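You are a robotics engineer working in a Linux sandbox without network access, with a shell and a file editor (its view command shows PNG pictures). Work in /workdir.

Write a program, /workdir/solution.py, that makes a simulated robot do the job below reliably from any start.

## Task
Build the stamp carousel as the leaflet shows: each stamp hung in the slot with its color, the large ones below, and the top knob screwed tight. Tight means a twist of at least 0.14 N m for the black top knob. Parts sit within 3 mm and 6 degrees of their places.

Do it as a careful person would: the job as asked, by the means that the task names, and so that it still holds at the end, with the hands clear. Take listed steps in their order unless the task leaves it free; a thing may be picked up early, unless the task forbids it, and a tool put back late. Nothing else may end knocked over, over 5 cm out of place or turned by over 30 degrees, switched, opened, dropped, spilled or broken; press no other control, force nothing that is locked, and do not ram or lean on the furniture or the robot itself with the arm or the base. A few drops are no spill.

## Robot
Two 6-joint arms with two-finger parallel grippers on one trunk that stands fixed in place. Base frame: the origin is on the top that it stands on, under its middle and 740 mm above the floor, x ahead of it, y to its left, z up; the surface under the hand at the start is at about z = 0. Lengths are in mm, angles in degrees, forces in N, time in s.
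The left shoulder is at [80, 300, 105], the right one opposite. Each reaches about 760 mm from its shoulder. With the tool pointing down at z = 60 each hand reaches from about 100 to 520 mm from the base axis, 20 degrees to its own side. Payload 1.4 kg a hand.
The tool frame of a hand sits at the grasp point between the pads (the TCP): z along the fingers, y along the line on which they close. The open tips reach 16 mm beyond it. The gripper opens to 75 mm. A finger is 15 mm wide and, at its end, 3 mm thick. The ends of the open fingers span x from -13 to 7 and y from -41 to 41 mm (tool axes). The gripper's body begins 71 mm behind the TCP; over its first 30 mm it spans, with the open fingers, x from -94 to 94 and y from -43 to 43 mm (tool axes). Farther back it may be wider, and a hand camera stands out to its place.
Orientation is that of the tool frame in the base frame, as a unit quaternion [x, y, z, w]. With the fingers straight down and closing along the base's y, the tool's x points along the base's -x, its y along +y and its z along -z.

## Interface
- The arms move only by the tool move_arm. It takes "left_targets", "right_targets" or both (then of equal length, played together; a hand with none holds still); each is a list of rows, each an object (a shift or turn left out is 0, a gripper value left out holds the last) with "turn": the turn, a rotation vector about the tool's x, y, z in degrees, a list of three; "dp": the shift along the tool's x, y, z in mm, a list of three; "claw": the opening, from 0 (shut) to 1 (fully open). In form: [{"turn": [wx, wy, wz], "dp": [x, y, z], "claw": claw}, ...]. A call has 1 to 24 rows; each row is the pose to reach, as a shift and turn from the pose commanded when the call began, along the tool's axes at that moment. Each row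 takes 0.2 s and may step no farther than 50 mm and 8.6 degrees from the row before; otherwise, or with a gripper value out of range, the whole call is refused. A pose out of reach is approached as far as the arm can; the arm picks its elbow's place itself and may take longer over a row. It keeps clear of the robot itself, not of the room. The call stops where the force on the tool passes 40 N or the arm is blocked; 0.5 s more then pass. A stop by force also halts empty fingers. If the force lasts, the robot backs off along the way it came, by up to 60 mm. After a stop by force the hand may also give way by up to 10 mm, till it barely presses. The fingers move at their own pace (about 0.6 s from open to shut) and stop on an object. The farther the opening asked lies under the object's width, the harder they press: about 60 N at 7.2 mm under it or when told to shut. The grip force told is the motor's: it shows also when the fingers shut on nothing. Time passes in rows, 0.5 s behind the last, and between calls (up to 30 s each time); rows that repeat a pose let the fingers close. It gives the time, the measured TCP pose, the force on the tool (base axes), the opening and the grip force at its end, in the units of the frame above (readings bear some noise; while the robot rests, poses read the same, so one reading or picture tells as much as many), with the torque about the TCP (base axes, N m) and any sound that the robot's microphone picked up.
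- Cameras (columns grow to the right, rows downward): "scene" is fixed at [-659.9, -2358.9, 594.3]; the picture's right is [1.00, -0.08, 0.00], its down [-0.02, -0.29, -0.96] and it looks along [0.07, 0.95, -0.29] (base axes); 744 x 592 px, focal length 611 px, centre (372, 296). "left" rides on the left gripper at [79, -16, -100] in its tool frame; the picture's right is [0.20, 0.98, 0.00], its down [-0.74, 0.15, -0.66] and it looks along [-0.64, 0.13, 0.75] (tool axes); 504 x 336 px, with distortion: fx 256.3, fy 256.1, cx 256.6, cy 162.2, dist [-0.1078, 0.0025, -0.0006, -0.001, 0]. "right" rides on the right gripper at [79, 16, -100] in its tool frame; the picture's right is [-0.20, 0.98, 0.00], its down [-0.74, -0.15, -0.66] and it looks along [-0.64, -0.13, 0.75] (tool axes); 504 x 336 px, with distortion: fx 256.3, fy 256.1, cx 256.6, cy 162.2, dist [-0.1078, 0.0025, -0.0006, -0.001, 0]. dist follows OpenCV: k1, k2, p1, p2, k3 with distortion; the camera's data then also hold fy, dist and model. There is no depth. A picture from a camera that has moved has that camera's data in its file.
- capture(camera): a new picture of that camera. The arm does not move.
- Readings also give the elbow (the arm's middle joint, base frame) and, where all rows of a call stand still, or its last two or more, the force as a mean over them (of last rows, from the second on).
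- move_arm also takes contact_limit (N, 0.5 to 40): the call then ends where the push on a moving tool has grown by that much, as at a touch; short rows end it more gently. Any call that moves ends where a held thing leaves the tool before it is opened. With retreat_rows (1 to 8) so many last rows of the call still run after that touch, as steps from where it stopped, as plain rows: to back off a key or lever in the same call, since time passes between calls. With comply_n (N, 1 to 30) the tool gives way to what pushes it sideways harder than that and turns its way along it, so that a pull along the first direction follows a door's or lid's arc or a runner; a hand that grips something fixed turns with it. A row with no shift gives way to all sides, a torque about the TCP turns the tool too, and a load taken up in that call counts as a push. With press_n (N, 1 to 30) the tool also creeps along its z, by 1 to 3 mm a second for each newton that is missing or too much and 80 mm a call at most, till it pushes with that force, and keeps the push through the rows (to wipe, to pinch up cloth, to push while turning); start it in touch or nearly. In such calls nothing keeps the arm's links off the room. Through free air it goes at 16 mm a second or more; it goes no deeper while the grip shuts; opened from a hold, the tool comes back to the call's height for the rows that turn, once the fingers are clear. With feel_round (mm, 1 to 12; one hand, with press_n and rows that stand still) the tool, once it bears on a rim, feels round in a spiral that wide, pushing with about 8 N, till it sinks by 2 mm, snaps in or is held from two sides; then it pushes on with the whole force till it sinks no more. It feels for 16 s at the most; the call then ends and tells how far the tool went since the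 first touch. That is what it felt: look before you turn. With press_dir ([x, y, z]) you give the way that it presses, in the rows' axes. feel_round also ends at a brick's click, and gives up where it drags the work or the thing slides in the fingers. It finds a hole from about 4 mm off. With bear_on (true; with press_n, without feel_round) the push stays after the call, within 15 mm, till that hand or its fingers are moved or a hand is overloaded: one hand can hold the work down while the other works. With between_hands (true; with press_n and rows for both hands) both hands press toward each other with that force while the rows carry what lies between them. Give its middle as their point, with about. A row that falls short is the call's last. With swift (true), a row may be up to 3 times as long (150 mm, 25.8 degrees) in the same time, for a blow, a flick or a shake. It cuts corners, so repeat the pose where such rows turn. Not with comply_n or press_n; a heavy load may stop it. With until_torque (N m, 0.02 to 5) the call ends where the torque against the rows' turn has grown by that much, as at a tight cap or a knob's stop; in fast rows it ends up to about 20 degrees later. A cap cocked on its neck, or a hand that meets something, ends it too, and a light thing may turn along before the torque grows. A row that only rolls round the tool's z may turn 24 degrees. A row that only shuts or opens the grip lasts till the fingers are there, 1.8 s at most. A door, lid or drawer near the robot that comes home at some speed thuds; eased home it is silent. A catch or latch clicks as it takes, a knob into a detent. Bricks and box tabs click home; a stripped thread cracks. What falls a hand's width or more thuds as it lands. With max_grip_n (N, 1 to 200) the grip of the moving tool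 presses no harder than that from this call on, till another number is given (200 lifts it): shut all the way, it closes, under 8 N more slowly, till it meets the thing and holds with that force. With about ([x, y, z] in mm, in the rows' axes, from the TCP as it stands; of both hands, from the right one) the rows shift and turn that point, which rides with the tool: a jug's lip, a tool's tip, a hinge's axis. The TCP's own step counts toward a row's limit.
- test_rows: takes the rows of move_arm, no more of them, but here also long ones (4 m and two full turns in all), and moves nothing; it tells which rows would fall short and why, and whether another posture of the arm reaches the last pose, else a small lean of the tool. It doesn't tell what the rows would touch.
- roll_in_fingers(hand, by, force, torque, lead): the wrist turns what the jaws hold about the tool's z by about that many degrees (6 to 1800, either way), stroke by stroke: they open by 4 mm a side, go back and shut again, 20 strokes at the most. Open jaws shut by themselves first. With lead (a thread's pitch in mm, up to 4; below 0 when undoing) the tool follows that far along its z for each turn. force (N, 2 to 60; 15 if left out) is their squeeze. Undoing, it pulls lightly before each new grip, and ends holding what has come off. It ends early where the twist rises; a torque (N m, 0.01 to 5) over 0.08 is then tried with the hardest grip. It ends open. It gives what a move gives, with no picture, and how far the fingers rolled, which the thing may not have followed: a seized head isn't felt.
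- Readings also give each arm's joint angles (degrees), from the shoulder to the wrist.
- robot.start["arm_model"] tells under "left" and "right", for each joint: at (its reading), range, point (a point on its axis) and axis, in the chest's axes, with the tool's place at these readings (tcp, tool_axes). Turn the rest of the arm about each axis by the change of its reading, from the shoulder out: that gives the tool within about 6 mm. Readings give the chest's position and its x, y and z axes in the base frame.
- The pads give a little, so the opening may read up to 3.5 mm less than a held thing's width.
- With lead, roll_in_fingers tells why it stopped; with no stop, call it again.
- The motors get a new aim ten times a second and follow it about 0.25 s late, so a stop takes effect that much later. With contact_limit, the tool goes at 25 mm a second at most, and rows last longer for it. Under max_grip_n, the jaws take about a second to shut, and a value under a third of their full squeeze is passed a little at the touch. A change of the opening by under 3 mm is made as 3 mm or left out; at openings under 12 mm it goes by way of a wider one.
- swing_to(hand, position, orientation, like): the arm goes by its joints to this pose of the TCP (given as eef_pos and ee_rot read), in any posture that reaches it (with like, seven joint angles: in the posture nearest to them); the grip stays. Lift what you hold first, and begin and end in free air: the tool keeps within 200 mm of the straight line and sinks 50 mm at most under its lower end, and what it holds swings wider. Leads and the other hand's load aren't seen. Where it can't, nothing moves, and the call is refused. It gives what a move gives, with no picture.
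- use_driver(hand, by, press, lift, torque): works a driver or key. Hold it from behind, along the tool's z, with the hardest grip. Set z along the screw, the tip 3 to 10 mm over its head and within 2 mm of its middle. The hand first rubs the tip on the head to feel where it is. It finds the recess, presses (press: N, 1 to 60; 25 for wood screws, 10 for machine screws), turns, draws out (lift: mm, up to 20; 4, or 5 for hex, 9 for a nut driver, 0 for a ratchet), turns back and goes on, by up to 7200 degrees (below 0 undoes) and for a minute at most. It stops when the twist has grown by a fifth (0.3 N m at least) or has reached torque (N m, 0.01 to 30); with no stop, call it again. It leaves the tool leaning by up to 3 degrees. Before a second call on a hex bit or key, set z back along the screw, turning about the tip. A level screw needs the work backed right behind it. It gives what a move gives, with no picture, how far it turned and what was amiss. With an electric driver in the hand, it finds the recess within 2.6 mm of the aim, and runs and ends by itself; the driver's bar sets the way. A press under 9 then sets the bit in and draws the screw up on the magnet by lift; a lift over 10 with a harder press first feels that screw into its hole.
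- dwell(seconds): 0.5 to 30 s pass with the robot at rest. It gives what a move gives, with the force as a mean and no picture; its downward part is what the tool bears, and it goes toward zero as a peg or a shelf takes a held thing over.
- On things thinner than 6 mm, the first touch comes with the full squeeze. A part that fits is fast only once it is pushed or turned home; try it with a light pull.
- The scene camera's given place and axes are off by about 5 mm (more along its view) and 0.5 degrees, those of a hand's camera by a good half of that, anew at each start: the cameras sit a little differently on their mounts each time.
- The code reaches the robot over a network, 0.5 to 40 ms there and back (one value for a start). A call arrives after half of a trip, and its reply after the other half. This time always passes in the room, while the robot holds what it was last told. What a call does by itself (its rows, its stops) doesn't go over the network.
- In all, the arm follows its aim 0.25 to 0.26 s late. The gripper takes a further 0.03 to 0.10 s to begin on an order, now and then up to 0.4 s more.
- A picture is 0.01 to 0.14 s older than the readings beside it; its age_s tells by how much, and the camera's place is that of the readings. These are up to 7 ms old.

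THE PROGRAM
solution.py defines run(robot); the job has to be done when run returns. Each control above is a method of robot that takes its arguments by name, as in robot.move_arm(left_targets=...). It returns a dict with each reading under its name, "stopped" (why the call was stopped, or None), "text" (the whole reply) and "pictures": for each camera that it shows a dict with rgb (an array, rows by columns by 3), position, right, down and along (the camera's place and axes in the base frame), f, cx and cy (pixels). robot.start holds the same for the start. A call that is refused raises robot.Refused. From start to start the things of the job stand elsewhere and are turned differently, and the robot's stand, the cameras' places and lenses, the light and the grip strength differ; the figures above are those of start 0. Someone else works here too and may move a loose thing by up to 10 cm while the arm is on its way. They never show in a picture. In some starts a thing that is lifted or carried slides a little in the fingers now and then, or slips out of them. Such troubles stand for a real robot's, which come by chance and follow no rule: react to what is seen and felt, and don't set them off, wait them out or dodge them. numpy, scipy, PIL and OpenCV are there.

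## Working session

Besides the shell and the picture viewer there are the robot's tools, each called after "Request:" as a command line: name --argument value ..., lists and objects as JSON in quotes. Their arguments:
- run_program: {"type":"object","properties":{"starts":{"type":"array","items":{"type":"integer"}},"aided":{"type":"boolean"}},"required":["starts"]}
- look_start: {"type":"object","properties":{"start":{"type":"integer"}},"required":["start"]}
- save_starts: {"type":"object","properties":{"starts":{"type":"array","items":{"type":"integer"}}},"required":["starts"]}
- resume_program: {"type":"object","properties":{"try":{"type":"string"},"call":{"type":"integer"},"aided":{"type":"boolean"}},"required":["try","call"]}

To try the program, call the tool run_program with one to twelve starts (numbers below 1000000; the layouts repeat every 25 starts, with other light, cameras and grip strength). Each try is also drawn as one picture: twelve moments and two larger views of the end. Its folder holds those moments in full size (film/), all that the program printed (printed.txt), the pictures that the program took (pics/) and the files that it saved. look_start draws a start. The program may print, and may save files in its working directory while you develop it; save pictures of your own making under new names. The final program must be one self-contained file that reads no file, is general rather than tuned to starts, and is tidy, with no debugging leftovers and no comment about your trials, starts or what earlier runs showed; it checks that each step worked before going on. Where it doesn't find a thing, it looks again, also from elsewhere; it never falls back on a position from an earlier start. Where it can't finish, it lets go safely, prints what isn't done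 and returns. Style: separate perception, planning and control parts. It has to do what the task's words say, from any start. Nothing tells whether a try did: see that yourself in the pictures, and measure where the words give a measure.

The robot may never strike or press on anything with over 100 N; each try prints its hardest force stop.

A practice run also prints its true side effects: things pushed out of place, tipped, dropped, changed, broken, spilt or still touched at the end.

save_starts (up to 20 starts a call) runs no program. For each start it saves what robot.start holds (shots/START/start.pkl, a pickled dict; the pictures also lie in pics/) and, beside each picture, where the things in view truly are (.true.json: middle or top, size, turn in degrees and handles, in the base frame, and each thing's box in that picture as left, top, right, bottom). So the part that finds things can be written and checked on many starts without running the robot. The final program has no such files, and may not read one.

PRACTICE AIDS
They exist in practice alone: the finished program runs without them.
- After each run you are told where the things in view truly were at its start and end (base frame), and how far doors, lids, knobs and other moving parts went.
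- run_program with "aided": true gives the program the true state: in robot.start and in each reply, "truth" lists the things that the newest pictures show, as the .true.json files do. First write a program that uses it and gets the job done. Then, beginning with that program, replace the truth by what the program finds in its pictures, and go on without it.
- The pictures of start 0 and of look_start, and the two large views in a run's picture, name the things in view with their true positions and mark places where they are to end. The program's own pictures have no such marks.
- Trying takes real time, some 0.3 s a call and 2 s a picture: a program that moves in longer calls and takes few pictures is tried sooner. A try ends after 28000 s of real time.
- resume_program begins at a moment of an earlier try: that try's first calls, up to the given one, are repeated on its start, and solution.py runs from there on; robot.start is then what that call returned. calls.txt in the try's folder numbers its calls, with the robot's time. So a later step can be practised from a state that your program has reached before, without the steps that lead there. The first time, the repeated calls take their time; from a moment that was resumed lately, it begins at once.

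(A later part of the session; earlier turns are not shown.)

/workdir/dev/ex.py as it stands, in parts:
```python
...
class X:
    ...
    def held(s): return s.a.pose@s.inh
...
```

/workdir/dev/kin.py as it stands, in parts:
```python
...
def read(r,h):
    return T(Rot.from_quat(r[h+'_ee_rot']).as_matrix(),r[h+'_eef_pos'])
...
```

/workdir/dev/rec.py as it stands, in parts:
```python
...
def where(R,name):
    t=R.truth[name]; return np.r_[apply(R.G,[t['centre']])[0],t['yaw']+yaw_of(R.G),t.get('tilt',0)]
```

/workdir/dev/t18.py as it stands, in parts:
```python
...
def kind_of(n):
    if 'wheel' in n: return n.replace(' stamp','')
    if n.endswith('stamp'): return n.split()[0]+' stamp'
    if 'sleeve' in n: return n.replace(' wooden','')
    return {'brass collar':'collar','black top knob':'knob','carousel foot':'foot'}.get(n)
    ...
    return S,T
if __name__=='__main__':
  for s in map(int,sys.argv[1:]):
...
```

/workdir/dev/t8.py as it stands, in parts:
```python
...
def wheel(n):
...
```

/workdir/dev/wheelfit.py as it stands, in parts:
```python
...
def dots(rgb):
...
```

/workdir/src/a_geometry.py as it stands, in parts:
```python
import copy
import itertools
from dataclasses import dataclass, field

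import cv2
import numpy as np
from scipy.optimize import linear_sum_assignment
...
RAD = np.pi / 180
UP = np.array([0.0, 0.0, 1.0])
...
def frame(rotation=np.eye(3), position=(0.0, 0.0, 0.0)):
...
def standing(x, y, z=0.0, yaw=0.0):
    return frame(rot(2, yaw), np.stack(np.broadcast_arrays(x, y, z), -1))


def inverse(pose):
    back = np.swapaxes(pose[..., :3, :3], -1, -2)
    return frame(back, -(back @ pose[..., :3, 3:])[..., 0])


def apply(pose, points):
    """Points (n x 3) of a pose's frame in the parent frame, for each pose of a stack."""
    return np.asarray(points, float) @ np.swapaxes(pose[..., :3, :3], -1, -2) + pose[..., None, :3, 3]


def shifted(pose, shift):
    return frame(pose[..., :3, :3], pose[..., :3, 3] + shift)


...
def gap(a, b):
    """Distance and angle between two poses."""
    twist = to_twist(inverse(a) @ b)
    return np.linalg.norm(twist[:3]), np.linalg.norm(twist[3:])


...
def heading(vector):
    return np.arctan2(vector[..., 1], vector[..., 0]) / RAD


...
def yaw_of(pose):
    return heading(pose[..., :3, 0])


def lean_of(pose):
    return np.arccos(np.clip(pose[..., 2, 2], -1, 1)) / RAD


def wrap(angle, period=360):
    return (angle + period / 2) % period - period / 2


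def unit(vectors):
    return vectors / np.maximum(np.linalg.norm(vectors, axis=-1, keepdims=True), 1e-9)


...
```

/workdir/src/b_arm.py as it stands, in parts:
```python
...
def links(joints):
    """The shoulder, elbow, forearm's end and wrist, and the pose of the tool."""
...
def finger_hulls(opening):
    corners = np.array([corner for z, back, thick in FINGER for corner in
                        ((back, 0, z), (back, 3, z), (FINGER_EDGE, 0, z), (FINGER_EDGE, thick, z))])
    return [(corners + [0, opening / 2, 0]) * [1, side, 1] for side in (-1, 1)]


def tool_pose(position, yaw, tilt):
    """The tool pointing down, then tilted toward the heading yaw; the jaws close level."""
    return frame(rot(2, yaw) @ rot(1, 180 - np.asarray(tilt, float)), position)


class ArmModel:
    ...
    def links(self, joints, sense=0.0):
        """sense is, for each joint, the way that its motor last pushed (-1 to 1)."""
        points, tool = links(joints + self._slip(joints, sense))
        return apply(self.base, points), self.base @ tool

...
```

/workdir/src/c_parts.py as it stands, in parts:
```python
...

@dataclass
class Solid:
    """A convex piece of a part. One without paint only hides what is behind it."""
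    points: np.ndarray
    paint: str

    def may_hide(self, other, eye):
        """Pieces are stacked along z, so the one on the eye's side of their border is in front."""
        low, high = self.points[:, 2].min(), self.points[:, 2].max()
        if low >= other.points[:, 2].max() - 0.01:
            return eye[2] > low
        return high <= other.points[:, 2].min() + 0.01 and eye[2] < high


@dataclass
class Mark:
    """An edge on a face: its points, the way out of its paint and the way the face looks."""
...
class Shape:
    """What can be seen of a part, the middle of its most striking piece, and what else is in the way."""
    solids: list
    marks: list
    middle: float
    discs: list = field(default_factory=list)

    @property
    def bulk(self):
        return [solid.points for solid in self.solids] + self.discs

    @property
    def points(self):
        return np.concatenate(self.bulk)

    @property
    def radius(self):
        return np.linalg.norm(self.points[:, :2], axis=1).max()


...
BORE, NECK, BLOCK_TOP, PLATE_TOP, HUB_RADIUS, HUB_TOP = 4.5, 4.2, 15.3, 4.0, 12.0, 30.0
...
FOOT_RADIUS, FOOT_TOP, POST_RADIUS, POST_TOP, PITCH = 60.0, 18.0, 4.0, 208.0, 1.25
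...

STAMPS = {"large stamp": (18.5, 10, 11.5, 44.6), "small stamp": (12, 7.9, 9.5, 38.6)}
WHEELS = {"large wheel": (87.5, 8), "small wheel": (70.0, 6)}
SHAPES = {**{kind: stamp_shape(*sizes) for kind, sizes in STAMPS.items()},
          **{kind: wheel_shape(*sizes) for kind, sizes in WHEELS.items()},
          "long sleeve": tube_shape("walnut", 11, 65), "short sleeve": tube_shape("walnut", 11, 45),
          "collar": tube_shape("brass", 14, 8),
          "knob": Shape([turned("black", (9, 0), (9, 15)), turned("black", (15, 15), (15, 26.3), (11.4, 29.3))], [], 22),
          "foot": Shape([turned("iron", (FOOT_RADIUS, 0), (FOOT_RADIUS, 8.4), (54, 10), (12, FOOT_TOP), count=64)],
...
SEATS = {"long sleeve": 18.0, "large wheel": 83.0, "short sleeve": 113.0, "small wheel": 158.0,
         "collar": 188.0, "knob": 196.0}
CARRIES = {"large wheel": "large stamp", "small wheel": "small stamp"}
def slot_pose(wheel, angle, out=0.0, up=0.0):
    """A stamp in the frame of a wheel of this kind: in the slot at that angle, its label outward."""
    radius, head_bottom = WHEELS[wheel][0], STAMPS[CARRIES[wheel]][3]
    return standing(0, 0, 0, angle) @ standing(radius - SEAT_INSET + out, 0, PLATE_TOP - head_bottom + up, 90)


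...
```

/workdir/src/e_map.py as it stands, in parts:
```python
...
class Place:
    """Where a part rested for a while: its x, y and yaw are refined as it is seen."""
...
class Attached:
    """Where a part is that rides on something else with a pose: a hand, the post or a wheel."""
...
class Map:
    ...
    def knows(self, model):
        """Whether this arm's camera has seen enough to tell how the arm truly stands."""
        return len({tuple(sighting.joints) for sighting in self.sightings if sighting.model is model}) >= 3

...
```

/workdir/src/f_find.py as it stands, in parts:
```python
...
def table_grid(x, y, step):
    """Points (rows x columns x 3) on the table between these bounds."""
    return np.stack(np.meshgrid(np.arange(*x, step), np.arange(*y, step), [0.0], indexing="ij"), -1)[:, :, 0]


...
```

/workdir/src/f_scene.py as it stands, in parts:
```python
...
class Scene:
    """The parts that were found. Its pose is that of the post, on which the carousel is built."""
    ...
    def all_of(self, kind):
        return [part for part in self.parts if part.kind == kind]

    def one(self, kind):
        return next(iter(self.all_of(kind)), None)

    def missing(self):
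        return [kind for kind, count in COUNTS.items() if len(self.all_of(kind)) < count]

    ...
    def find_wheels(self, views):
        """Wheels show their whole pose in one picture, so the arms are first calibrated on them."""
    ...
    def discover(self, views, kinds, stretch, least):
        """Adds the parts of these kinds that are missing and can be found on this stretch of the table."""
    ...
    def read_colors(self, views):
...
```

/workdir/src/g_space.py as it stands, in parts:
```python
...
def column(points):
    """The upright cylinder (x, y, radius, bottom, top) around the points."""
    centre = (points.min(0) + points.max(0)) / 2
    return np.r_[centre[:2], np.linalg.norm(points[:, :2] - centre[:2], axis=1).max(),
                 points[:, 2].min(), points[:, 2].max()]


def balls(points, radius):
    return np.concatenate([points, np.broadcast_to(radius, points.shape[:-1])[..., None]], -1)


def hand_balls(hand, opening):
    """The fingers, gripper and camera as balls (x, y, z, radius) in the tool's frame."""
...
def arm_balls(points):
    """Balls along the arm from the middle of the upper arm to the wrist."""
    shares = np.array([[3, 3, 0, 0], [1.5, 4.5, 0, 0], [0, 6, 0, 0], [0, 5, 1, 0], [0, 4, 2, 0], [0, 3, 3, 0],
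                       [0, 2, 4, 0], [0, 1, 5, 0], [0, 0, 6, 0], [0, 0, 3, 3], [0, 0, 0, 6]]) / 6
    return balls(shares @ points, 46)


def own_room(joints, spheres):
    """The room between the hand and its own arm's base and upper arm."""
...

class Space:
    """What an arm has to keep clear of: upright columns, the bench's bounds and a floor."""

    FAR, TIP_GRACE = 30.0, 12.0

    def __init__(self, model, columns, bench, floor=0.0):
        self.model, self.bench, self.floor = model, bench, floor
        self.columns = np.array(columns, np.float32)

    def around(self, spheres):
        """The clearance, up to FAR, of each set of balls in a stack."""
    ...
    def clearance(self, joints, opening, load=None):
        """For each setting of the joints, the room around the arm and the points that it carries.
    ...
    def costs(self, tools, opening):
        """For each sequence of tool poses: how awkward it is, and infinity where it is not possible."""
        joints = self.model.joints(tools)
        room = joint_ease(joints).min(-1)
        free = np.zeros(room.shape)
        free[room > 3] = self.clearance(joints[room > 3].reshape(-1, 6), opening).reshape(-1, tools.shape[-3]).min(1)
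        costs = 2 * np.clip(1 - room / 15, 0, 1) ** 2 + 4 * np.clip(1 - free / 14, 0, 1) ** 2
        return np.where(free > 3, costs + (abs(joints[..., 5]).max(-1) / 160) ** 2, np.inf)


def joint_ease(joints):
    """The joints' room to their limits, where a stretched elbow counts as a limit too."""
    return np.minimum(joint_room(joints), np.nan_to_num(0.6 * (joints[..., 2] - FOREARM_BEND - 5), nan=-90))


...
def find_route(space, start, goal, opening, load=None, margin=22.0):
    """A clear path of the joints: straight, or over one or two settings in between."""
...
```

```bash
cd /workdir; python - <<'E'
import re
p='src/g_space.py'; s=open(p).read()
old=s[s.index('@dataclass\nclass Bench'):s.index('class Space')]
new='''@dataclass
class Bench:
    """The bounds of the work: its sides, the leaflets that lean back from a line in front and end
    on the left, and the edge beyond which other work lies flat on the table to the right."""
    sides: tuple
    front: float = 540.0
    leaflets_end: float = np.inf
    other_work: float = -np.inf

    def room(self, x, y, z):
        ahead = np.maximum(0.88 * (self.front + 0.5 * z - x), y - self.leaflets_end)
        beside = np.minimum(y - self.sides[0], self.sides[1] - y)
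        return np.minimum(np.minimum(ahead, beside), np.maximum(y - self.other_work, z - 32))


'''
s=s.replace(old,new)
s=s.replace('''        return np.where(free > 3, costs + (abs(joints[..., 5]).max(-1) / 160) ** 2, np.inf)''','''        costs += np.sum((abs(joints[..., 4:]).max(-2) / [80, 160]) ** 2, -1)
        return np.where(free > 3, costs, np.inf)''')
s=s.replace('''        free = np.zeros(room.shape)
        free[room > 3] = self.clearance(joints[room > 3].reshape(-1, 6), opening).reshape(-1, tools.shape[-3]).min(1)
''','''        free = np.zeros(room.shape)
        free[room > 3] = self.clearance(joints[room > 3].reshape(-1, 6), opening).reshape(-1, tools.shape[-3]).min(1)
''')
open(p,'w').write(s)
E
cat > src/h_plan.py <<'E'


# ======================================================================================
# Planning: which hand takes which part, how, and where it takes it
# ======================================================================================

@dataclass
class Grip:
    """How a kind of part is held. The point pad of the tool meets its axis at that height, or higher
    if the fingertips would come under floor. Then its width, the squeeze (N) and its weight (kg)."""
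    pad: tuple
    height: float
    floor: float
    width: float
    force: float
    weight: float

    @property
    def opening(self):
        return self.width + 21

    @property
    def narrow_opening(self):
        return self.width + 13

    @property
    def grasps(self):
        """The tool in the part's frame, for each of the headings and tilts."""
        tools = tool_pose(np.zeros(3), HEADINGS[:, None], TILTS) @ frame(position=np.negative(self.pad))
        lowest = apply(tools, finger_hulls(0)[0])[..., 2].min(-1)
        return shifted(tools, np.maximum(self.height, self.floor + 1.5 - lowest)[..., None] * UP)


GRIPS = {"large stamp": Grip((1, 0, 9), 55, 44.6, 21.6, 20, 0.015),
         "small stamp": Grip((1, 0, 9), 49, 38.6, 17.6, 20, 0.01),
         "long sleeve": Grip((0, 0, 6), 54, 0, 20.5, 25, 0.015),
         "short sleeve": Grip((0, 0, 6), 32, 0, 20.5, 25, 0.01),
         "large wheel": Grip((0, 0, 7), 22, PLATE_TOP, 22, 40, 0.07),
         "small wheel": Grip((0, 0, 7), 22, PLATE_TOP, 22, 40, 0.05),
         "collar": Grip((3, 0, 13), 5, 0, 25.2, 25, 0.037),
         "knob": Grip((0, 0, 1), 21, 0, 28.3, 40, 0.02)}
HEADINGS = np.arange(0, 360, 10.0)
TILTS = np.array([-45, -30, -15, 0, 12, 25, 33, 40, 46, 52, 60.0])
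HANGING_TILTS = np.where((TILTS >= 0) & (TILTS < 50), ((TILTS - 25) / 22) ** 2, np.inf)
CARRY_HEIGHT, ROUTE_FLOOR, POST_HOVER, KNOB_START = 72.0, 64.0, POST_TOP + 14, POST_TOP - 4
SLOT_HOVER, SLOT_MOUTH, CAROUSEL_RADIUS, TURN_STEP = (56, 40), 37.0, 96.0, 15


def lifted(tools, slant, rise):
    """The tools risen, and moved along the gap between their jaws by slant for each mm of that."""
    along = unit(np.cross(tools[..., :3, 1], UP))
    return shifted(tools, np.asarray(rise)[..., None] * (UP + slant * along))


def neck_play(wheel):
    """How far a stamp is raised in its slot for the plate to be in the middle of its neck."""
    return (STAMPS[CARRIES[wheel]][3] - 21 - PLATE_TOP) / 2


def parked(hand):
    return np.array([25.0 * SIDES[hand], -38, 100, 80, 0, 0])


@dataclass
class Step:
    """One thing to do with a part: to "take" it, to bring it to the "table", the "post" or its "slot",
    or to "turn" the wheel by it. pose is where it is to go, and slant the way down to the table."""
    cost: float
    action: str = ""
    hand: str = ""
    part: Part = None
    grasp: np.ndarray = None
    pose: np.ndarray = None
    slant: float = 0.0
    angle: float = 0.0


def cheapest(steps):
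    return min(steps, key=lambda step: step.cost, default=Step(np.inf))


def least(costs):
    return np.unravel_index(np.argmin(costs), costs.shape)


@dataclass
class Hold:
    """The ways in which a hand can take a part; or how it holds it, turned to each heading."""
    hand: str
    part: Part
    grasps: np.ndarray
    costs: np.ndarray
    slants: np.ndarray = None

    def step(self, later, action, **where):
        """The first step of the best way, given what each grasp will cost later on."""
        index = least(self.costs + later)
        cost = (self.costs + later)[index]
        if self.slants is None:
            return Step(cost, action, self.hand, self.part, self.grasps[0, 0], **where)
        return Step(cost, "take", self.hand, self.part, self.grasps[index], self.part.pose, self.slants[index])


class Planner:
    """Chooses steps by their costs, which grow as a pose gets cramped or awkward."""

    SWITCH, TURN, RELAY = 0.4, 1.5, 4.5

    def __init__(self, scene, arms):
        self.scene, self.arms = scene, arms
        spread = [arm.pose[1, 3] for arm in arms.values()]
        self.sides = (min(spread) - 110, max(spread) + 110)
        self.failures, self.last_hand = [], None

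    @property
    def hands(self):
        return [hand for hand, arm in self.arms.items() if self.scene.map.knows(arm.model)]

    @property
    def bench(self):
        if not self.scene.one("foot"):
            return Bench(self.sides)
        x, y = self.scene.pose[:2, 3]
        return Bench((y - 900, y + 635), x + 210, y + 265, y - 378)

    def space(self, hand, ignore=(), more=(), floor=0.0, other_joints=None):
        """The room of a hand among the parts, the robot's own pieces and more hulls."""
        other = next(arm for arm in self.arms.values() if arm.hand != hand)
        points, tool = other.model.links(parked(other.hand) if other_joints is None else other_joints)
        body = np.vstack([arm_balls(points), balls(apply(tool, [[-44, 0, -90], [-10, 0, -20], [87, 0, -110]]), 60)])
        columns = [(x, y, radius, z - radius, z + radius) for x, y, z, radius in body]
        columns += [(*arm.model.base[:2, 3], 42, 0, 140) for arm in self.arms.values()] + [(-50, 0, 60, 0, 1500)]
        hulls = [hull for part in self.scene.parts if part not in ignore and not part.lost for hull in part.hulls]
        return Space(self.arms[hand].model, columns + [column(hull) for hull in [*hulls, *more]], self.bench, floor)

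    def penalties(self, hand, tools):
        """What is added to the cost of poses that are like those at which a step failed."""
        added = np.zeros(tools.shape[:-2])
        for failed in (pose for which, pose in self.failures if which == hand):
            near = np.linalg.norm(tools[..., :3, 3] - failed[:3, 3], axis=-1) < 35
            added += 2.5 * near * (np.sum(tools[..., :3, :3] * failed[:3, :3], (-1, -2)) > 1 + 2 * np.cos(22 * RAD))
        return added

    def table_costs(self, hand, part, pose, grasps):
        """The cost of each grasp for taking a part at this pose or leaving it there, and its slant."""
        space, opening, tools = self.space(hand, [part]), GRIPS[part.kind].opening, pose @ grasps
        below = space.costs(tools[..., None, :, :], opening)
        load = apply(pose, part.shape.sparse_points)
        room = min(8, space.around(balls(load[None], 0))[0] - 1)
        costs, slants = np.full(below.shape, np.inf), np.zeros(below.shape)
        for slant in (0, -0.6, 0.6, -1.3):
            open_ = costs > below + abs(slant) + 0.3
            start = tools[open_][:, None]
            ways = lifted(start, slant, CARRY_HEIGHT * np.array([0.3, 0.65, 1]))
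            cost = np.maximum(below[open_], space.costs(ways, opening)) + abs(slant)
            carried = load + (ways - start)[..., None, :3, 3]
            cost[space.around(balls(carried.reshape(len(cost), 3 * len(load), 3), 0)) < room] = np.inf
            slants[open_] = np.where(cost < costs[open_], slant, slants[open_])
            costs[open_] = np.minimum(cost, costs[open_])
        return costs + self.penalties(hand, tools), slants

    def post_costs(self, hand, part, grasps):
        """The cost of each grasp for putting a part on the post, and the height at which to let go."""
        seat = SEATS[part.kind]
        heights = np.linspace(POST_HOVER, seat, int((POST_HOVER - seat) / 14) + 2)
        tools = (self.scene.pose @ standing(0, 0, heights))[:, None, None] @ grasps
        costs = np.maximum.accumulate(self.space(hand, [part]).costs(tools[..., None, :, :], GRIPS[part.kind].opening))
        costs += np.where((heights < POST_TOP - 40) | (heights == seat), (heights - seat) / 9, np.inf)[:, None, None]
        lowest, costs = heights[costs.argmin(0)], costs.min(0) + self.penalties(hand, tools[0])
        if part.kind == "knob":
            costs = np.max([np.roll(costs, shift, 0) for shift in range(7)], 0)
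        return costs, lowest

    def slot_costs(self, hand, wheel, angle, grasps):
        """The cost of each grasp for hanging a stamp in the slot that points to this heading,
        and whether the stamp itself has room to come in there."""
        kind, slots = wheel.kind, len(wheel.dots)
        shape, turned = SHAPES[CARRIES[kind]], self.scene.pose @ standing(0, 0, SEATS[kind], angle)
        hulls = [apply(turned @ slot_pose(kind, slot * 360 / slots), hull)
                 for slot in (-2, -1, 1, 2) for hull in shape.bulk[::3]]
        hulls += [apply(turned, wheel.shape.bulk[0]), apply(turned, wheel.shape.bulk[1] - 13 * UP)]
        own = [part for part in self.scene.all_of(CARRIES[kind]) if not part.resting]
        space = self.space(hand, [wheel, *own], hulls)
        way = turned @ slot_pose(kind, 0, *np.transpose([SLOT_HOVER, (SLOT_MOUTH, neck_play(kind)), (0, 0), (0, 28)]))
        tools = way @ grasps[..., None, :, :]
        costs = space.costs(tools, GRIPS[CARRIES[kind]].narrow_opening) + self.penalties(hand, tools[..., 2, :, :])
        return costs, space.around(balls(apply(way[:2], shape.sparse_points), 0)).min() > 4

    def holds(self, parts):
        """The one way in which a part is held now, or else the ways to take any of these."""
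        for hand, arm in self.arms.items():
            part = self.scene.held_by(arm)
            if part:
                grasps = standing(0, 0, 0, HEADINGS[:, None]) @ inverse(part.place.offset)
                return [Hold(hand, part, grasps, np.where(HEADINGS == 0, 0, np.inf)[:, None])]
        holds = []
        for hand, part in itertools.product(self.hands, parts):
            grasps = GRIPS[part.kind].grasps
            costs, slants = self.table_costs(hand, part, part.pose, grasps)
            holds.append(Hold(hand, part, grasps, costs + self.SWITCH * (hand != self.last_hand), slants))
        return [hold for hold in holds if hold.costs.min() < np.inf]

    def free_spots(self, part, hands):
        """Places on the table, well apart, where these hands could leave and take the part."""
        post = self.scene.pose[:2, 3]
        spots = table_grid((140, 470), (post[1] - 370, post[1] + 540), 15).reshape(-1, 3)
        others = [(other.pose[:2, 3], other.shape.radius) for other in self.scene.parts
                  if other is not part and other.resting] + [(post, CAROUSEL_RADIUS + 25)]
        others += [(arm.model.base[:2, 3], 90) for arm in self.arms.values()]
        room = np.min([np.linalg.norm(spots[:, :2] - centre, axis=1) - radius for centre, radius in others], 0)
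        room = np.minimum(room, self.bench.room(*spots.T)) - part.shape.radius
        merit = np.where(room > 12, np.minimum(room, 55), -np.inf)
        for hand in hands:
            merit -= 0.2 * np.maximum(abs(np.linalg.norm(spots - self.arms[hand].model.base[:3, 3], axis=1) - 330), 70)
        chosen = []
        while len(chosen) < 7 and merit.max() > -np.inf:
            chosen.append(spots[merit.argmax()])
            merit[np.linalg.norm(spots - chosen[-1], axis=1) < 60] = -np.inf
        return chosen

    def relay(self, hold, later):
        """The best way by a place on the table; later has, for each hand, the cost of each grasp from there."""
        part, grasps, steps = hold.part, GRIPS[hold.part.kind].grasps, []
        for taker in (hand for hand in later if later[hand].min() < np.inf):
            for spot in self.free_spots(part, {hold.hand, taker}):
                leaving, slants = self.table_costs(hold.hand, part, standing(*spot), hold.grasps)
                taking = self.table_costs(taker, part, standing(*spot), grasps)[0]
                for shift, yaw in enumerate(HEADINGS):
                    onward = (np.roll(taking, -shift, 0) + later[taker]).min() + self.RELAY
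                    steps.append(hold.step(np.roll(leaving, -shift, 0) + onward, "table",
                                           pose=standing(*spot, yaw), slant=slants[shift, 0]))
        return cheapest(steps)

    def clear_away(self, part):
        """The next step toward standing a part where it is out of the carousel's way."""
        nearest = min(self.hands, key=lambda hand: gap(self.arms[hand].model.base, self.scene.pose)[0])
        later = {hand: HANGING_TILTS + 2.0 * (hand != nearest) for hand in self.hands}
        return cheapest(self.relay(hold, later) for hold in self.holds([part]))

    def thread(self, part):
        """The next step toward putting a part on the post."""
        holds, steps = self.holds([part]), []
        for hold in holds:
            costs, heights = self.post_costs(hold.hand, part, hold.grasps)
            best = least(costs)
            steps.append(hold.step(costs.min(0), "post", pose=standing(0, 0, heights[best], HEADINGS[best[0]])))
        if cheapest(steps).cost > self.RELAY + 1:
            later = {hand: self.post_costs(hand, part, GRIPS[part.kind].grasps)[0].min(0) for hand in self.hands}
            steps += [self.relay(hold, later) for hold in holds]
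        return cheapest(steps)

    def hang(self, wheel, stamps):
        """The next step toward hanging one of these stamps: with the wheel as it stands, after
        turning the wheel, or after standing the stamp elsewhere."""
        holds, usual, count = self.holds(stamps), GRIPS[CARRIES[wheel.kind]].grasps, 360 // TURN_STEP

        @functools.cache
        def table(hand, notch):
            costs, room = self.slot_costs(hand, wheel, yaw_of(wheel.pose) + notch * TURN_STEP, usual)
            return costs + HANGING_TILTS, 0 if room else np.inf

        def hanging(hand, stamp, shift):
            return sum(table(hand, (self.notch(wheel, stamp) + shift) % count))

        if holds and holds[0].slants is None:
            hold = holds[0]
            angle = yaw_of(wheel.pose) + self.notch(wheel, hold.part) * TURN_STEP
            costs, room = self.slot_costs(hold.hand, wheel, angle, hold.grasps)
            steps = [hold.step(costs, "slot")] if room and 0 < 185 - lean_of(hold.grasps[0, 0]) < 60 else []
        else:
            steps = [hold.step(hanging(hold.hand, hold.part, 0), "slot") for hold in holds]
        if cheapest(steps).cost < self.TURN + 1.5:
            return cheapest(steps)
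        turns = self.turns(wheel, lambda hand, notch: table(hand, notch % count)[0])
        for hold, (shift, turn) in itertools.product(holds, turns.items()):
            if shift and hold.slants is not None:
                steps.append(replace(turn, cost=turn.cost + (hold.costs + hanging(hold.hand, hold.part, shift)).min()))
        if cheapest(steps).cost > self.RELAY + 2:
            for hold in holds:
                steps.append(self.relay(hold, {hand: np.min([turn.cost + hanging(hand, hold.part, shift)
                                                             for shift, turn in turns.items()], 0)
                                               for hand in self.hands}))
                if steps[-1].cost < self.RELAY + 4:
                    break
        return cheapest(steps)

    @staticmethod
    def notch(wheel, stamp):
        """The angle of a stamp's slot on the wheel, in steps of turning."""
        return wheel.dots.index(stamp.color) * 360 // len(wheel.dots) // TURN_STEP

    def turns(self, wheel, table):
        """For each number of notches that the wheel can be turned by its stamps: the first step, at the whole cost."""
        count, grasps = 360 // TURN_STEP, GRIPS[CARRIES[wheel.kind]].grasps
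        hung = [stamp for stamp in self.scene.all_of(CARRIES[wheel.kind]) if stamp.fitted]
        best, queue = {0: Step(0.0)}, [0]
        while queue:
            shift = queue.pop(0)
            for hand, stamp, sense in itertools.product(self.hands, hung, (-1, 1)):
                start = self.notch(wheel, stamp) + shift
                costs = table(hand, start)
                for notches in range(sense, 9 * sense, sense):
                    costs = np.maximum(costs, table(hand, start + notches))
                    cost, end = best[shift].cost + self.TURN + 0.5 * costs.min(), (shift + notches) % count
                    if cost < best.get(end, Step(np.inf)).cost - 0.01:
                        best[end] = replace(best[shift], cost=cost) if shift else Step(
                            cost, "turn", hand, stamp, grasps[least(costs)], angle=notches * TURN_STEP)
                        queue.append(end)
        return best

    def reseat(self, wheel, stamp):
        """The best way to take hold of a stamp where it hangs."""
        angle, grasps = yaw_of(wheel.pose) + self.notch(wheel, stamp) * TURN_STEP, GRIPS[stamp.kind].grasps
        tables = {hand: self.slot_costs(hand, wheel, angle, grasps)[0] + HANGING_TILTS for hand in self.hands}
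        return cheapest(Step(costs.min(), "turn", hand, stamp, grasps[least(costs)]) for hand, costs in tables.items())

    def stroke(self, knob):
        """The best way to turn the knob: the grasp in the post's frame at which a stroke starts, and its angle."""
        grasps, steps = GRIPS["knob"].grasps, []
        for hand in self.hands:
            tools = self.scene.pose @ standing(0, 0, [SEATS["knob"], POST_HOVER + 12])[None, None] @ grasps[:, :, None]
            costs = self.space(hand, [knob]).costs(tools, GRIPS["knob"].narrow_opening)
            costs += self.penalties(hand, tools[:, :, 0]) + ((TILTS - 36) / 15) ** 2
            for width in range(4, 12):
                worst = np.max([np.roll(costs, shift, 0) for shift in range(width + 1)], 0)
                steps.append(Step(worst.min() - 0.3 * width, "turn", hand, knob, grasps[least(worst)], angle=-10 * width))
        return cheapest(steps)

    def close_look(self, point, facing=None):
        """A hand and its joints for a close look at the point, if possible along the direction facing."""
        best = (np.inf, None, None)
        tools = tool_pose(point, HEADINGS[::2, None, None], np.array([0, 15, 30, 45])[:, None])
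        tools = (tools @ standing(0, 0, -np.array([100.0, 150, 210]))).reshape(-1, 4, 4)
        for hand in self.hands:
            model = self.arms[hand].model
            joints, rays = model.joints(tools), unit((tools @ model.mount)[:, :3, 3] - point)
            free = self.space(hand, floor=ROUTE_FLOOR).clearance(joints, SHUT)
            costs = np.where((free > 18) & (joint_ease(joints) > 6), self.penalties(hand, tools), np.inf)
            costs += abs(np.linalg.norm(tools[:, :3, 3] - point, axis=1) - 150) / 100 + self.SWITCH * (hand != self.last_hand)
            costs += 3 * (abs(rays[:, 2] - 0.8) if facing is None else abs(abs(rays @ facing) - 0.8))
            costs += np.nan_to_num(abs(joints[:, 4:]) / 160).sum(1)
            best = min(best, (costs.min(), hand, joints[costs.argmin()]), key=lambda option: option[0])
        return best[1:]

    def route(self, arm, goal):
        """A clear path of the joints for an arm with what it holds, or None."""
        other = next(other for other in self.arms.values() if other is not arm)
        part = self.scene.held_by(arm)
        floor = ROUTE_FLOOR if self.scene.one("foot") else POST_TOP + 7
        space = self.space(arm.hand, [part], floor=floor, other_joints=other.joints)
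        load = apply(part.place.offset, part.shape.sparse_points) if part else None
        routes = (find_route(space, arm.joints, goal, arm.opening, load, margin) for margin in (22, 12))
        return next((route for route in routes if route is not None), None)
E
python - <<'E'
p='/workdir/src/a_geometry.py'; s=open(p).read()
s=s.replace("import copy\nimport itertools\nfrom dataclasses import dataclass, field\n","import copy\nimport functools\nimport itertools\nfrom contextlib import contextmanager\nfrom dataclasses import dataclass, field, replace\n")
open(p,'w').write(s)
p='/workdir/src/c_parts.py'; s=open(p).read()
s=s.replace('''    @property
    def radius(self):''','''    @property
    def sparse_points(self):
        return np.concatenate([hull[::1 + len(hull) // 30] for hull in self.bulk])

    @property
    def radius(self):''')
open(p,'w').write(s)
p='/workdir/src/f_scene.py'; s=open(p).read()
s=s.replace('''    def missing(self):''','''    def held_by(self, arm):
        return next((part for part in self.parts if getattr(part.place, "base", None) is arm), None)

    def missing(self):''')
open(p,'w').write(s)
E
cat > dev/p1.py <<'E'
from lib import *
from t18 import kind_of
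import time,sys
class FakeArm:
    def __init__(s,h,m): s.hand,s.model,s.joints,s.sense,s.opening=h,m,parked(h),np.zeros(6),40
    @property
    def pose(s): return s.model.tool(s.joints)
def perceive(s):
    M,V,T=load(s); S=Scene(); S.map=M; t=time.time()
    S.find_wheels(V); y=np.mean([p.pose[1,3] for p in S.parts])
    S.discover(V,['foot'],(y-500,y+500),.6); y=S.pose[1,3]
    kinds=[k for k in SHAPES if k not in WHEELS and k!='foot']
    S.discover(V,kinds,(y-480,y+560),.68); m=S.missing()
    if m: S.discover(V,kinds,(y-480,y+560),.55)
    S.read_colors(V)
    W={k:T[k.replace(' ',' stamp ')] for k in WHEELS}
    a=np.array([S.one(k).pose[:2,3] for k in W]); b=np.array([t_['centre'][:2] for t_ in W.values()])
    G=standing(*a.mean(0),0,heading(a[0]-a[1])-heading(b[0]-b[1]))@standing(*-b.mean(0)); out=[]
    for p in S.parts:
        n=min(T,key=lambda n:np.linalg.norm(apply(G,[T[n]['centre']])[0,:2]-p.pose[:2,3])); d=np.linalg.norm(apply(G,[T[n]['centre']])[0,:2]-p.pose[:2,3])
        if p.kind=='foot': continue
        if d>4 or kind_of(n)!=p.kind or (p.color and n!=str(p)): out.append(f'!!{p} {n} {d:.0f}')
        elif p.color: out.append(f"{d:.1f}/{wrap(yaw_of(p.pose)-yaw_of(G)-T[n]['yaw']):.0f}/{p.label:.1f}")
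        else: out.append(f'{d:.1f}')
    print(s,'foot',S.pose[:2,3],'missing',m,S.missing(),f'{time.time()-t:.0f}s',len(M.sightings),' '.join(out),S.one('large wheel').dots,S.one('small wheel').dots)
    return S
if __name__=='__main__':
    for s in map(int,sys.argv[1:]):
        S=perceive(s); pickle.dump(S,open(f'/tmp/scene{s}.pkl','wb'))
E
cd dev; python p1.py 107 111 122 124 108 121 113 104
```

```text
107 foot [319.52 447.58] missing ['large stamp', 'small stamp'] [] 15s 118 0.1 0.1 1.2 0.3 0.9/-2/0.1 0.3/-1/1.0 1.0/2/0.3 0.6 0.9/-1/1.1 0.8/-1/1.3 0.8 0.6/0/2.0 0.3/1/0.2 0.3/-0/0.1 0.4/-0/0.1 0.4/1/0.5 0.4/-3/0.6 0.2/0/0.5 0.3/4/0.6 0.6/-4/0.0 ['teal', 'orange', 'red', 'blue', 'yellow', 'purple', 'green', 'pink'] ['orange', 'green', 'red', 'blue', 'yellow', 'black']
111 foot [ 334.43 -163.83] missing ['large stamp'] [] 15s 146 0.0 0.0 0.2 !!knob long wooden sleeve 60 0.8 0.7/0/0.6 0.8/0/0.5 0.6/-0/0.8 0.7/-0/0.0 0.2/-2/0.8 1.0/-2/1.2 0.3 0.8/-0/0.4 0.5/-2/0.3 0.4/0/0.1 0.7/2/0.3 1.0/-1/0.6 0.9/-1/0.3 0.7/3/0.2 0.5/3/0.7 ['blue', 'yellow', 'purple', 'green', 'pink', 'teal', 'orange', 'red'] ['red', 'blue', 'yellow', 'black', 'orange', 'green']
122 foot [343.45 231.46] missing ['small stamp'] [] 16s 121 0.5 0.5 1.5 0.4 0.8 1.6/0/0.6 0.7/-4/0.6 0.6/-3/0.2 0.6/-0/1.4 0.6 0.6/0/1.0 0.5/-1/0.3 1.1/-6/0.2 1.9/-3/0.6 1.5/1/0.4 1.0/0/1.4 1.4/1/0.0 0.8/3/0.3 0.8/180/0.0 1.3/-2/0.0 ['blue', 'yellow', 'purple', 'green', 'pink', 'teal', 'orange', 'red'] ['red', 'blue', 'yellow', 'black', 'orange', 'green']
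124 foot [328.88 340.07] missing ['large stamp', 'small stamp'] [] 17s 127 0.6 0.6 !!knob small green stamp 79 1.5 1.5 1.1/1/0.8 0.6/-0/0.1 !!collar small red stamp 62 1.8/-5/0.9 2.2/0/0.2 1.6/-1/0.3 !!small yellow stamp small blue stamp 66 1.8/2/1.4 1.6/-179/0.0 1.0/180/0.0 0.9/2/0.1 0.8/-7/0.8 1.7/3/0.1 1.4/1/0.0 1.9/4/0.0 ['red', 'blue', 'yellow', 'purple', 'green', 'pink', 'teal', 'orange'] ['black', 'orange', 'green', 'red', 'blue', 'yellow']
108 foot [343.44 238.26] missing ['large stamp', 'small stamp'] ['large stamp'] 17s 123 0.3 0.3 !!knob small green stamp 68 1.1 0.4/2/0.8 1.4 1.2/-4/0.5 0.6 1.7/0/0.5 0.5/-0/0.9 0.4/-0/1.6 0.8/-131/0.0 1.7/-2/3.0 1.1/2/0.3 1.1/-4/0.7 0.8/0/0.4 1.0/2/0.2 1.5/-1/0.4 ['green', 'pink', 'teal', 'orange', 'red', 'blue', 'yellow', 'purple'] ['blue', 'yellow', 'black', 'orange', 'green', 'red']
121 foot [ 332.6  -161.76] missing ['large stamp', 'small stamp', 'long sleeve'] ['long sleeve'] 16s 129 0.5 0.5 1.0 1.3 0.6/-0/0.2 0.2/-1/1.8 1.1/-0/0.5 1.6/-1/0.2 !!collar large orange stamp 58 0.5/-2/0.3 0.7/4/0.6 0.7/3/0.2 1.3/-0/0.8 1.1/1/0.0 2.2/-3/0.0 0.7/-2/0.3 1.2/1/1.8 0.5/4/0.1 1.2/-0/0.0 ['yellow', 'purple', 'green', 'pink', 'teal', 'orange', 'red', 'blue'] ['green', 'red', 'blue', 'yellow', 'black', 'orange']
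113 foot [339.83  33.75] missing ['large stamp'] [] 15s 147 1.0 1.0 !!knob large green stamp 84 1.3/-1/0.1 0.7/3/2.6 1.0/-1/0.0 0.6 !!collar small orange stamp 74 0.4/1/0.1 0.3 1.3/-2/0.0 1.3/1/0.6 1.4/-5/0.1 1.1/1/0.1 0.5/1/0.1 0.8/3/0.3 1.2/-4/0.0 0.8/0/0.8 1.7/-3/0.0 0.7/5/0.8 ['purple', 'green', 'pink', 'teal', 'orange', 'red', 'blue', 'yellow'] ['green', 'red', 'blue', 'yellow', 'black', 'orange']
104 foot [ 327.19 -162.44] missing ['large stamp'] [] 14s 144 0.1 0.1 0.3 0.2 0.6 0.7/-0/1.2 0.8/-0/0.3 0.3/-1/0.5 0.1/-1/0.5 0.1/-1/0.2 0.6 0.6/3/0.3 0.7/2/0.5 0.8/-0/0.8 0.4/0/0.2 0.6/-2/0.4 0.4/65/0.2 1.1/-5/0.6 0.4/-1/0.2 0.3/0/0.4 ['green', 'pink', 'teal', 'orange', 'red', 'blue', 'yellow', 'purple'] ['yellow', 'black', 'orange', 'green', 'red', 'blue']
```

```bash
cd /workdir/dev; cat > p2.py <<'E'
from p1 import *
def tilt_of(g): return np.arctan2(-g[2,0],-g[2,2])/RAD
def sim(S,verbose=False):
    A={h:FakeArm(h,S.map.models[h]) for h in SIDES}; P=Planner(S,A); log=[]; t0=time.time()
    def travel(a,tool,op):
        for o in A.values():
            if o is not a and abs(o.joints-parked(o.hand)).max()>3:
                if P.route(o,parked(o.hand)) is None: log.append('NOPARK')
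                o.joints=parked(o.hand)
        q=a.model.joints(tool); a.opening=op
        if P.route(a,q) is None: log.append('NOROUTE')
        a.joints=q; P.last_hand=a.hand
    def do(st,wheel=None):
        if st.cost==np.inf: log.append('STUCK'); raise StopIteration
        a=A[st.hand]; p=st.part; g=GRIPS[p.kind]
        log.append(f"{st.action[:2]}{st.hand[0].upper()}{st.cost:.1f}"+(f"[{str(p)[:9]} t{tilt_of(st.grasp):.0f}"+(f" s{st.slant}" if st.slant else '')+"]" if st.action=='take' else ''))
        if st.action=='take':
            travel(a,lifted(p.pose@st.grasp,st.slant,72),g.opening); p.place=Attached(a,inverse(st.grasp)); a.opening=g.width
        elif st.action=='table':
            travel(a,lifted(st.pose@st.grasp,st.slant,72),g.width); p.place=Place(st.pose); log[-1]+='RELAY'
        elif st.action=='post':
            travel(a,S.pose@standing(0,0,POST_HOVER,yaw_of(st.pose))@st.grasp,g.width); p.place=Attached(S,standing(0,0,SEATS[p.kind],yaw_of(st.pose))); p.fitted=True; a.opening=g.opening
            if st.pose[2,3]>SEATS[p.kind]+1: log[-1]+=f"drop{st.pose[2,3]-SEATS[p.kind]:.0f}"
        elif st.action=='slot':
            an=P.notch(wheel,p)*15; travel(a,wheel.pose@slot_pose(wheel.kind,an,*SLOT_HOVER)@st.grasp,g.width); p.place=Attached(wheel,slot_pose(wheel.kind,an)); p.fitted=True
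            a.joints=a.model.joints(shifted(p.pose@st.grasp,28*UP)); a.opening=g.narrow_opening
        elif st.action=='turn':
            travel(a,shifted(p.pose@st.grasp,28*UP),g.narrow_opening); wheel.place.offset=wheel.place.offset@standing(0,0,0,st.angle); a.joints=a.model.joints(shifted(p.pose@st.grasp,28*UP)); log[-1]+=f'TURN{st.angle}'
    try:
        for k in SEATS:
            p=S.one(k)
            if p is None: continue
            if k=='large wheel':
                for o in S.parts:
                    while o is not p and not o.fitted and (not o.resting or np.linalg.norm((o.pose-S.pose)[:2,3])<CAROUSEL_RADIUS+o.shape.radius): log.append('CLEAR'); do(P.clear_away(o))
            while not p.fitted and len(log)<120: do(P.thread(p))
            if k in CARRIES:
                while (left:=[s for s in S.all_of(CARRIES[k]) if not s.fitted]) and len(log)<120: do(P.hang(p,left),p)
        st=P.stroke(S.one('knob')); log.append(f'stroke {st.hand} {st.cost:.1f} {st.angle} t{tilt_of(st.grasp):.0f}')
    except StopIteration: pass
    print(f'{time.time()-t0:.0f}s',P.hands,' '.join(log))
if __name__=='__main__':
    for s in map(int,sys.argv[1:]):
        print(s,end=' '); sim(pickle.load(open(f'/tmp/scene{s}.pkl','rb')))
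E
python p2.py 107 111 122 124
```

```text
107 11s ['left'] taL1.5[long slee t60] poL0.1 CLEAR taL4.5[small whe t0] CLEAR taL4.5RELAY CLEAR taL4.5[large tea t33] CLEAR taL4.5RELAY taL3.9[large whe t46 s-0.6] poL3.0drop14 taL0.2[large gre t25] slL0.2 taL1.6[large pur t33] slL0.7 taL1.7[large pin t12] slL0.4 taL2.2[large ora t12] slL1.4 taL0.1[large yel t25] slL0.0 taL2.4[large blu t12] slL0.9 taL2.6[large tea t12] slL1.4 tuL2.0TURN120 taL0.4[large red t33] slL0.0 taL0.0[short sle t40] poL0.0 taL0.0[small whe t40] poL0.0 taL0.5[small bla t25] slL0.2 taL1.4[small blu t25] slL0.8 taL1.7[small red t25] slL0.3 tuL1.9TURN105 taL0.2[small ora t25] slL0.0 taL0.3[small yel t25] slL0.2 taL2.2[small gre t25 s0.6] slL0.6 taL0.4[collar t25] poL0.1 taL0.4[knob t33] poL0.2 stroke left -1.7 -100 t46
111 16s ['left', 'right'] taR1.0[long slee t60] poR0.2 CLEAR taR4.5[collar t12] CLEAR taR4.5RELAY CLEAR taR4.5[small gre t12] CLEAR taR4.5RELAY taR2.0[large whe t-30] poR1.5 taR0.4[large red t12] slR0.0 taL0.5[large gre t25] slL0.1 taL0.4[large yel t33] slL0.1 taL0.4[large pur t25] slL0.4 taR1.1[large tea t40] slR0.1 taR1.0[large pin t25] slR0.4 tuR1.8TURN-105 taR0.2[large ora t25] slR0.2 taR0.5[large blu t33] slR0.2 taR0.4[short sle t33] poR0.0 taR0.0[small whe t33] poR0.0 taR0.1[small gre t25] slR0.1 taR0.4[small yel t33] slR0.1 taR0.4[small ora t25] slR0.2 tuR1.8TURN105 taR0.1[small blu t25] slR0.1 taR1.1[small bla t33] slR0.1 STUCK
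122 11s ['left', 'right'] taL0.9[long slee t60] poL0.1 taL2.7[large whe t-45] poL1.4 taL0.3[large pin t25] slL0.1 taL1.4[large gre t12] slL0.2 taL1.7[large ora t12] slL0.7 taL2.2[large red t12] NOROUTE slL0.6 taL2.6[large blu t33] slL1.2 tuL1.7TURN60 taL0.1[large yel t25] slL0.1 taL0.7[large pur t25] slL0.6 taL2.0[large tea t12] slL0.6 taL1.0[short sle t46] poL0.0 taL0.0[small whe t40] poL0.0 taL0.4[small red t33] slL0.3 taL0.5[small ora t33] slL0.1 taL0.7[small yel t33] slL0.5 taL0.7[small bla t33] slL0.1 tuL2.5TURN-75 taL0.9[small gre t25] slL0.1 STUCK
124 17s ['left', 'right'] taL1.1[long slee t60] poL0.3 CLEAR taL4.5[large red t33] CLEAR taL4.5RELAY taL2.1[large whe t-45] poL0.9 taL0.1[large tea t25] slL0.0 taL0.2[large ora t25] NOROUTE slL0.2 taL0.4[large yel t12] slL0.0 taL0.4[large pin t25] slL0.2 taL0.9[large blu t25] slL0.5 taL2.0[large red t12] slL0.7 tuL1.7TURN90 taL0.1[large gre t25] NOROUTE slL0.1 taL1.1[large pur t40] slL0.4 taL0.0[short sle t40] poL0.0 taL0.0[small whe t33] poL0.0 taL0.1[small ora t25] slL0.0 taL0.1[small blu t25] slL0.1 taL0.3[small bla t25] slL0.1 tuL1.9TURN-120 taL0.1[small red t25] slL0.1 taL0.2[small yel t33] slL0.1 tuL2.2TURN-120 taL0.4[small gre t33] slL0.1 taL0.1[collar t25] poL0.1 taL0.5[knob t33] poL0.2 stroke left -1.5 -80 t40
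```

```bash
cd /workdir/dev; cat > p3.py <<'E'
from p2 import *
for s in (111,122):
    S=pickle.load(open(f'/tmp/scene{s}.pkl','rb')); sim(S)
    A={h:FakeArm(h,S.map.models[h]) for h in SIDES}; P=Planner(S,A)
    for p in S.all_of('small stamp'):
        if not p.fitted:
            print(p,p.pose[:2,3],[m.base[:2,3] for m in S.map.models.values()],S.pose[:2,3])
            for h in P.holds([p]): print(h.hand,h.costs.min(0))
            for h in SIDES:
                sp=P.space(h,[p]); g=GRIPS[p.kind]; T=p.pose@g.grasps; q=sp.model.joints(T)
                print(h,'ease',joint_ease(q).max(0)); fr=sp.clearance(q.reshape(-1,6),g.opening).reshape(36,-1); print('free',fr.max(0)); print(sp.costs(T[...,None,:,:],g.opening).min(0))
E
python p3.py | cut -c1-250
```

```text
17s ['left', 'right'] taR1.0[long slee t60] poR0.2 CLEAR taR4.5[collar t12] CLEAR taR4.5RELAY CLEAR taR4.5[small gre t12] CLEAR taR4.5RELAY taR2.0[large whe t-30] poR1.5 taR0.4[large red t12] slR0.0 taL0.5[large gre t25] slL0.1 taL0.4[large yel t33] 
small red stamp [ 129.01 -325.11] [array([ 56.88, 298.28]), array([  63.15, -298.28])] [ 334.43 -163.83]
left ease [ -6.89 -16.38 -90.   -90.   -90.   -90.   -90.     8.01  21.22  29.36  37.39]
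free [-99.   -99.   -99.   -99.   -99.   -99.   -99.   -21.55 -10.82  -4.11   5.9 ]
[ inf  inf  inf  inf  inf  inf  inf  inf  inf  inf 2.02]
right ease [ 13.07  12.83  14.84  16.72  16.91  15.49  10.63  -5.98 -16.52 -28.81 -38.87]
free [  9.58   7.54   6.13   1.9   -7.11 -20.84 -29.38 -99.   -99.   -99.   -99.  ]
[0.9  0.95 1.27  inf  inf  inf  inf  inf  inf  inf  inf]
10s ['left', 'right'] taL0.9[long slee t60] poL0.1 taL2.7[large whe t-45] poL1.4 taL0.3[large pin t25] slL0.1 taL1.4[large gre t12] slL0.2 taL1.7[large ora t12] slL0.7 taL2.2[large red t12] NOROUTE slL0.6 taL2.6[large blu t33] slL1.2 tuL1.7TURN60 taL
small blue stamp [453.3  252.33] [array([ 49.78, 300.95]), array([  70.23, -300.94])] [343.45 231.46]
left ease [29.83 27.12 22.45 15.97 26.6  46.55 55.62 57.96 56.14 51.22 44.76]
free [ 4.98  6.48  4.97 -2.24 -5.5  -8.54 -9.1  -7.55 -5.17 -5.01 -2.41]
[3.03  inf 3.08  inf  inf  inf  inf  inf  inf  inf  inf]
right ease [-23.63 -49.58 -90.   -90.   -90.   -90.   -90.   -90.   -90.    12.18  25.1 ]
free [-99.   -99.   -99.   -99.   -99.   -99.   -99.   -99.   -99.   -20.41 -15.07]
[inf inf inf inf inf inf inf inf inf inf inf]
```

```bash
cd /workdir/dev; cat > p3.py <<'E'
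from p2 import *
S=pickle.load(open(f'/tmp/scene111.pkl','rb'))
A={h:FakeArm(h,S.map.models[h]) for h in SIDES}; P=Planner(S,A)
p=[p for p in S.all_of('small stamp') if p.color=='red'][0]; h='right'
sp=P.space(h,[p]); g=GRIPS[p.kind]; T=p.pose@g.grasps; c=sp.costs(T[...,None,:,:],g.opening); print(np.argwhere(c<9).tolist())
for i in np.argwhere(c<9)[::2]:
  for sl in (0,.6,1.3):
    W=lifted(T[tuple(i)],sl,np.array([0,20,47,72.])); q=sp.model.joints(W); print(i,sl,joint_ease(q),sp.clearance(q,g.opening),own_room(np.nan_to_num(q),hand_balls(h,g.opening)),q[-1].round())
E
python p3.py | cut -c1-250
```

```text
[[11, 2], [12, 2], [13, 2], [14, 1]]
[11  2] 0 [14.66  9.49  2.9  -2.87] [  3.78   3.85   3.93 -99.  ] [3.78 3.85 3.93 5.57] [-39. -21. 125.  91.  -4.  18.]
[11  2] 0.6 [14.66 10.45  4.94 -0.1 ] [  3.78  15.03  30.   -99.  ] [ 3.78 15.03 30.53 45.97] [-43. -12. 118.  88.  -4.  15.]
[11  2] 1.3 [14.66 11.37  6.38  1.13] [ 3.78 20.52 30.   30.  ] [ 3.78 28.37 48.76 62.31] [-45.  -1. 109.  87.  -3.  12.]
[13  2] 0 [14.82  9.65  3.06 -2.74] [  3.47   8.88   8.95 -99.  ] [ 3.47  8.88  8.95 10.4 ] [-28. -20. 124.  91.  -2.   9.]
[13  2] 0.6 [14.82 10.6   5.05 -0.03] [  3.47  12.99  26.53 -99.  ] [ 3.47 12.99 26.53 37.62] [-30. -10. 117.  88.  -2.   8.]
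[13  2] 1.3 [14.82 11.48  6.37  0.99] [ 3.47 18.54 30.   30.  ] [ 3.47 18.54 40.16 56.02] [-31.   1. 107.  87.  -2.   7.]
```

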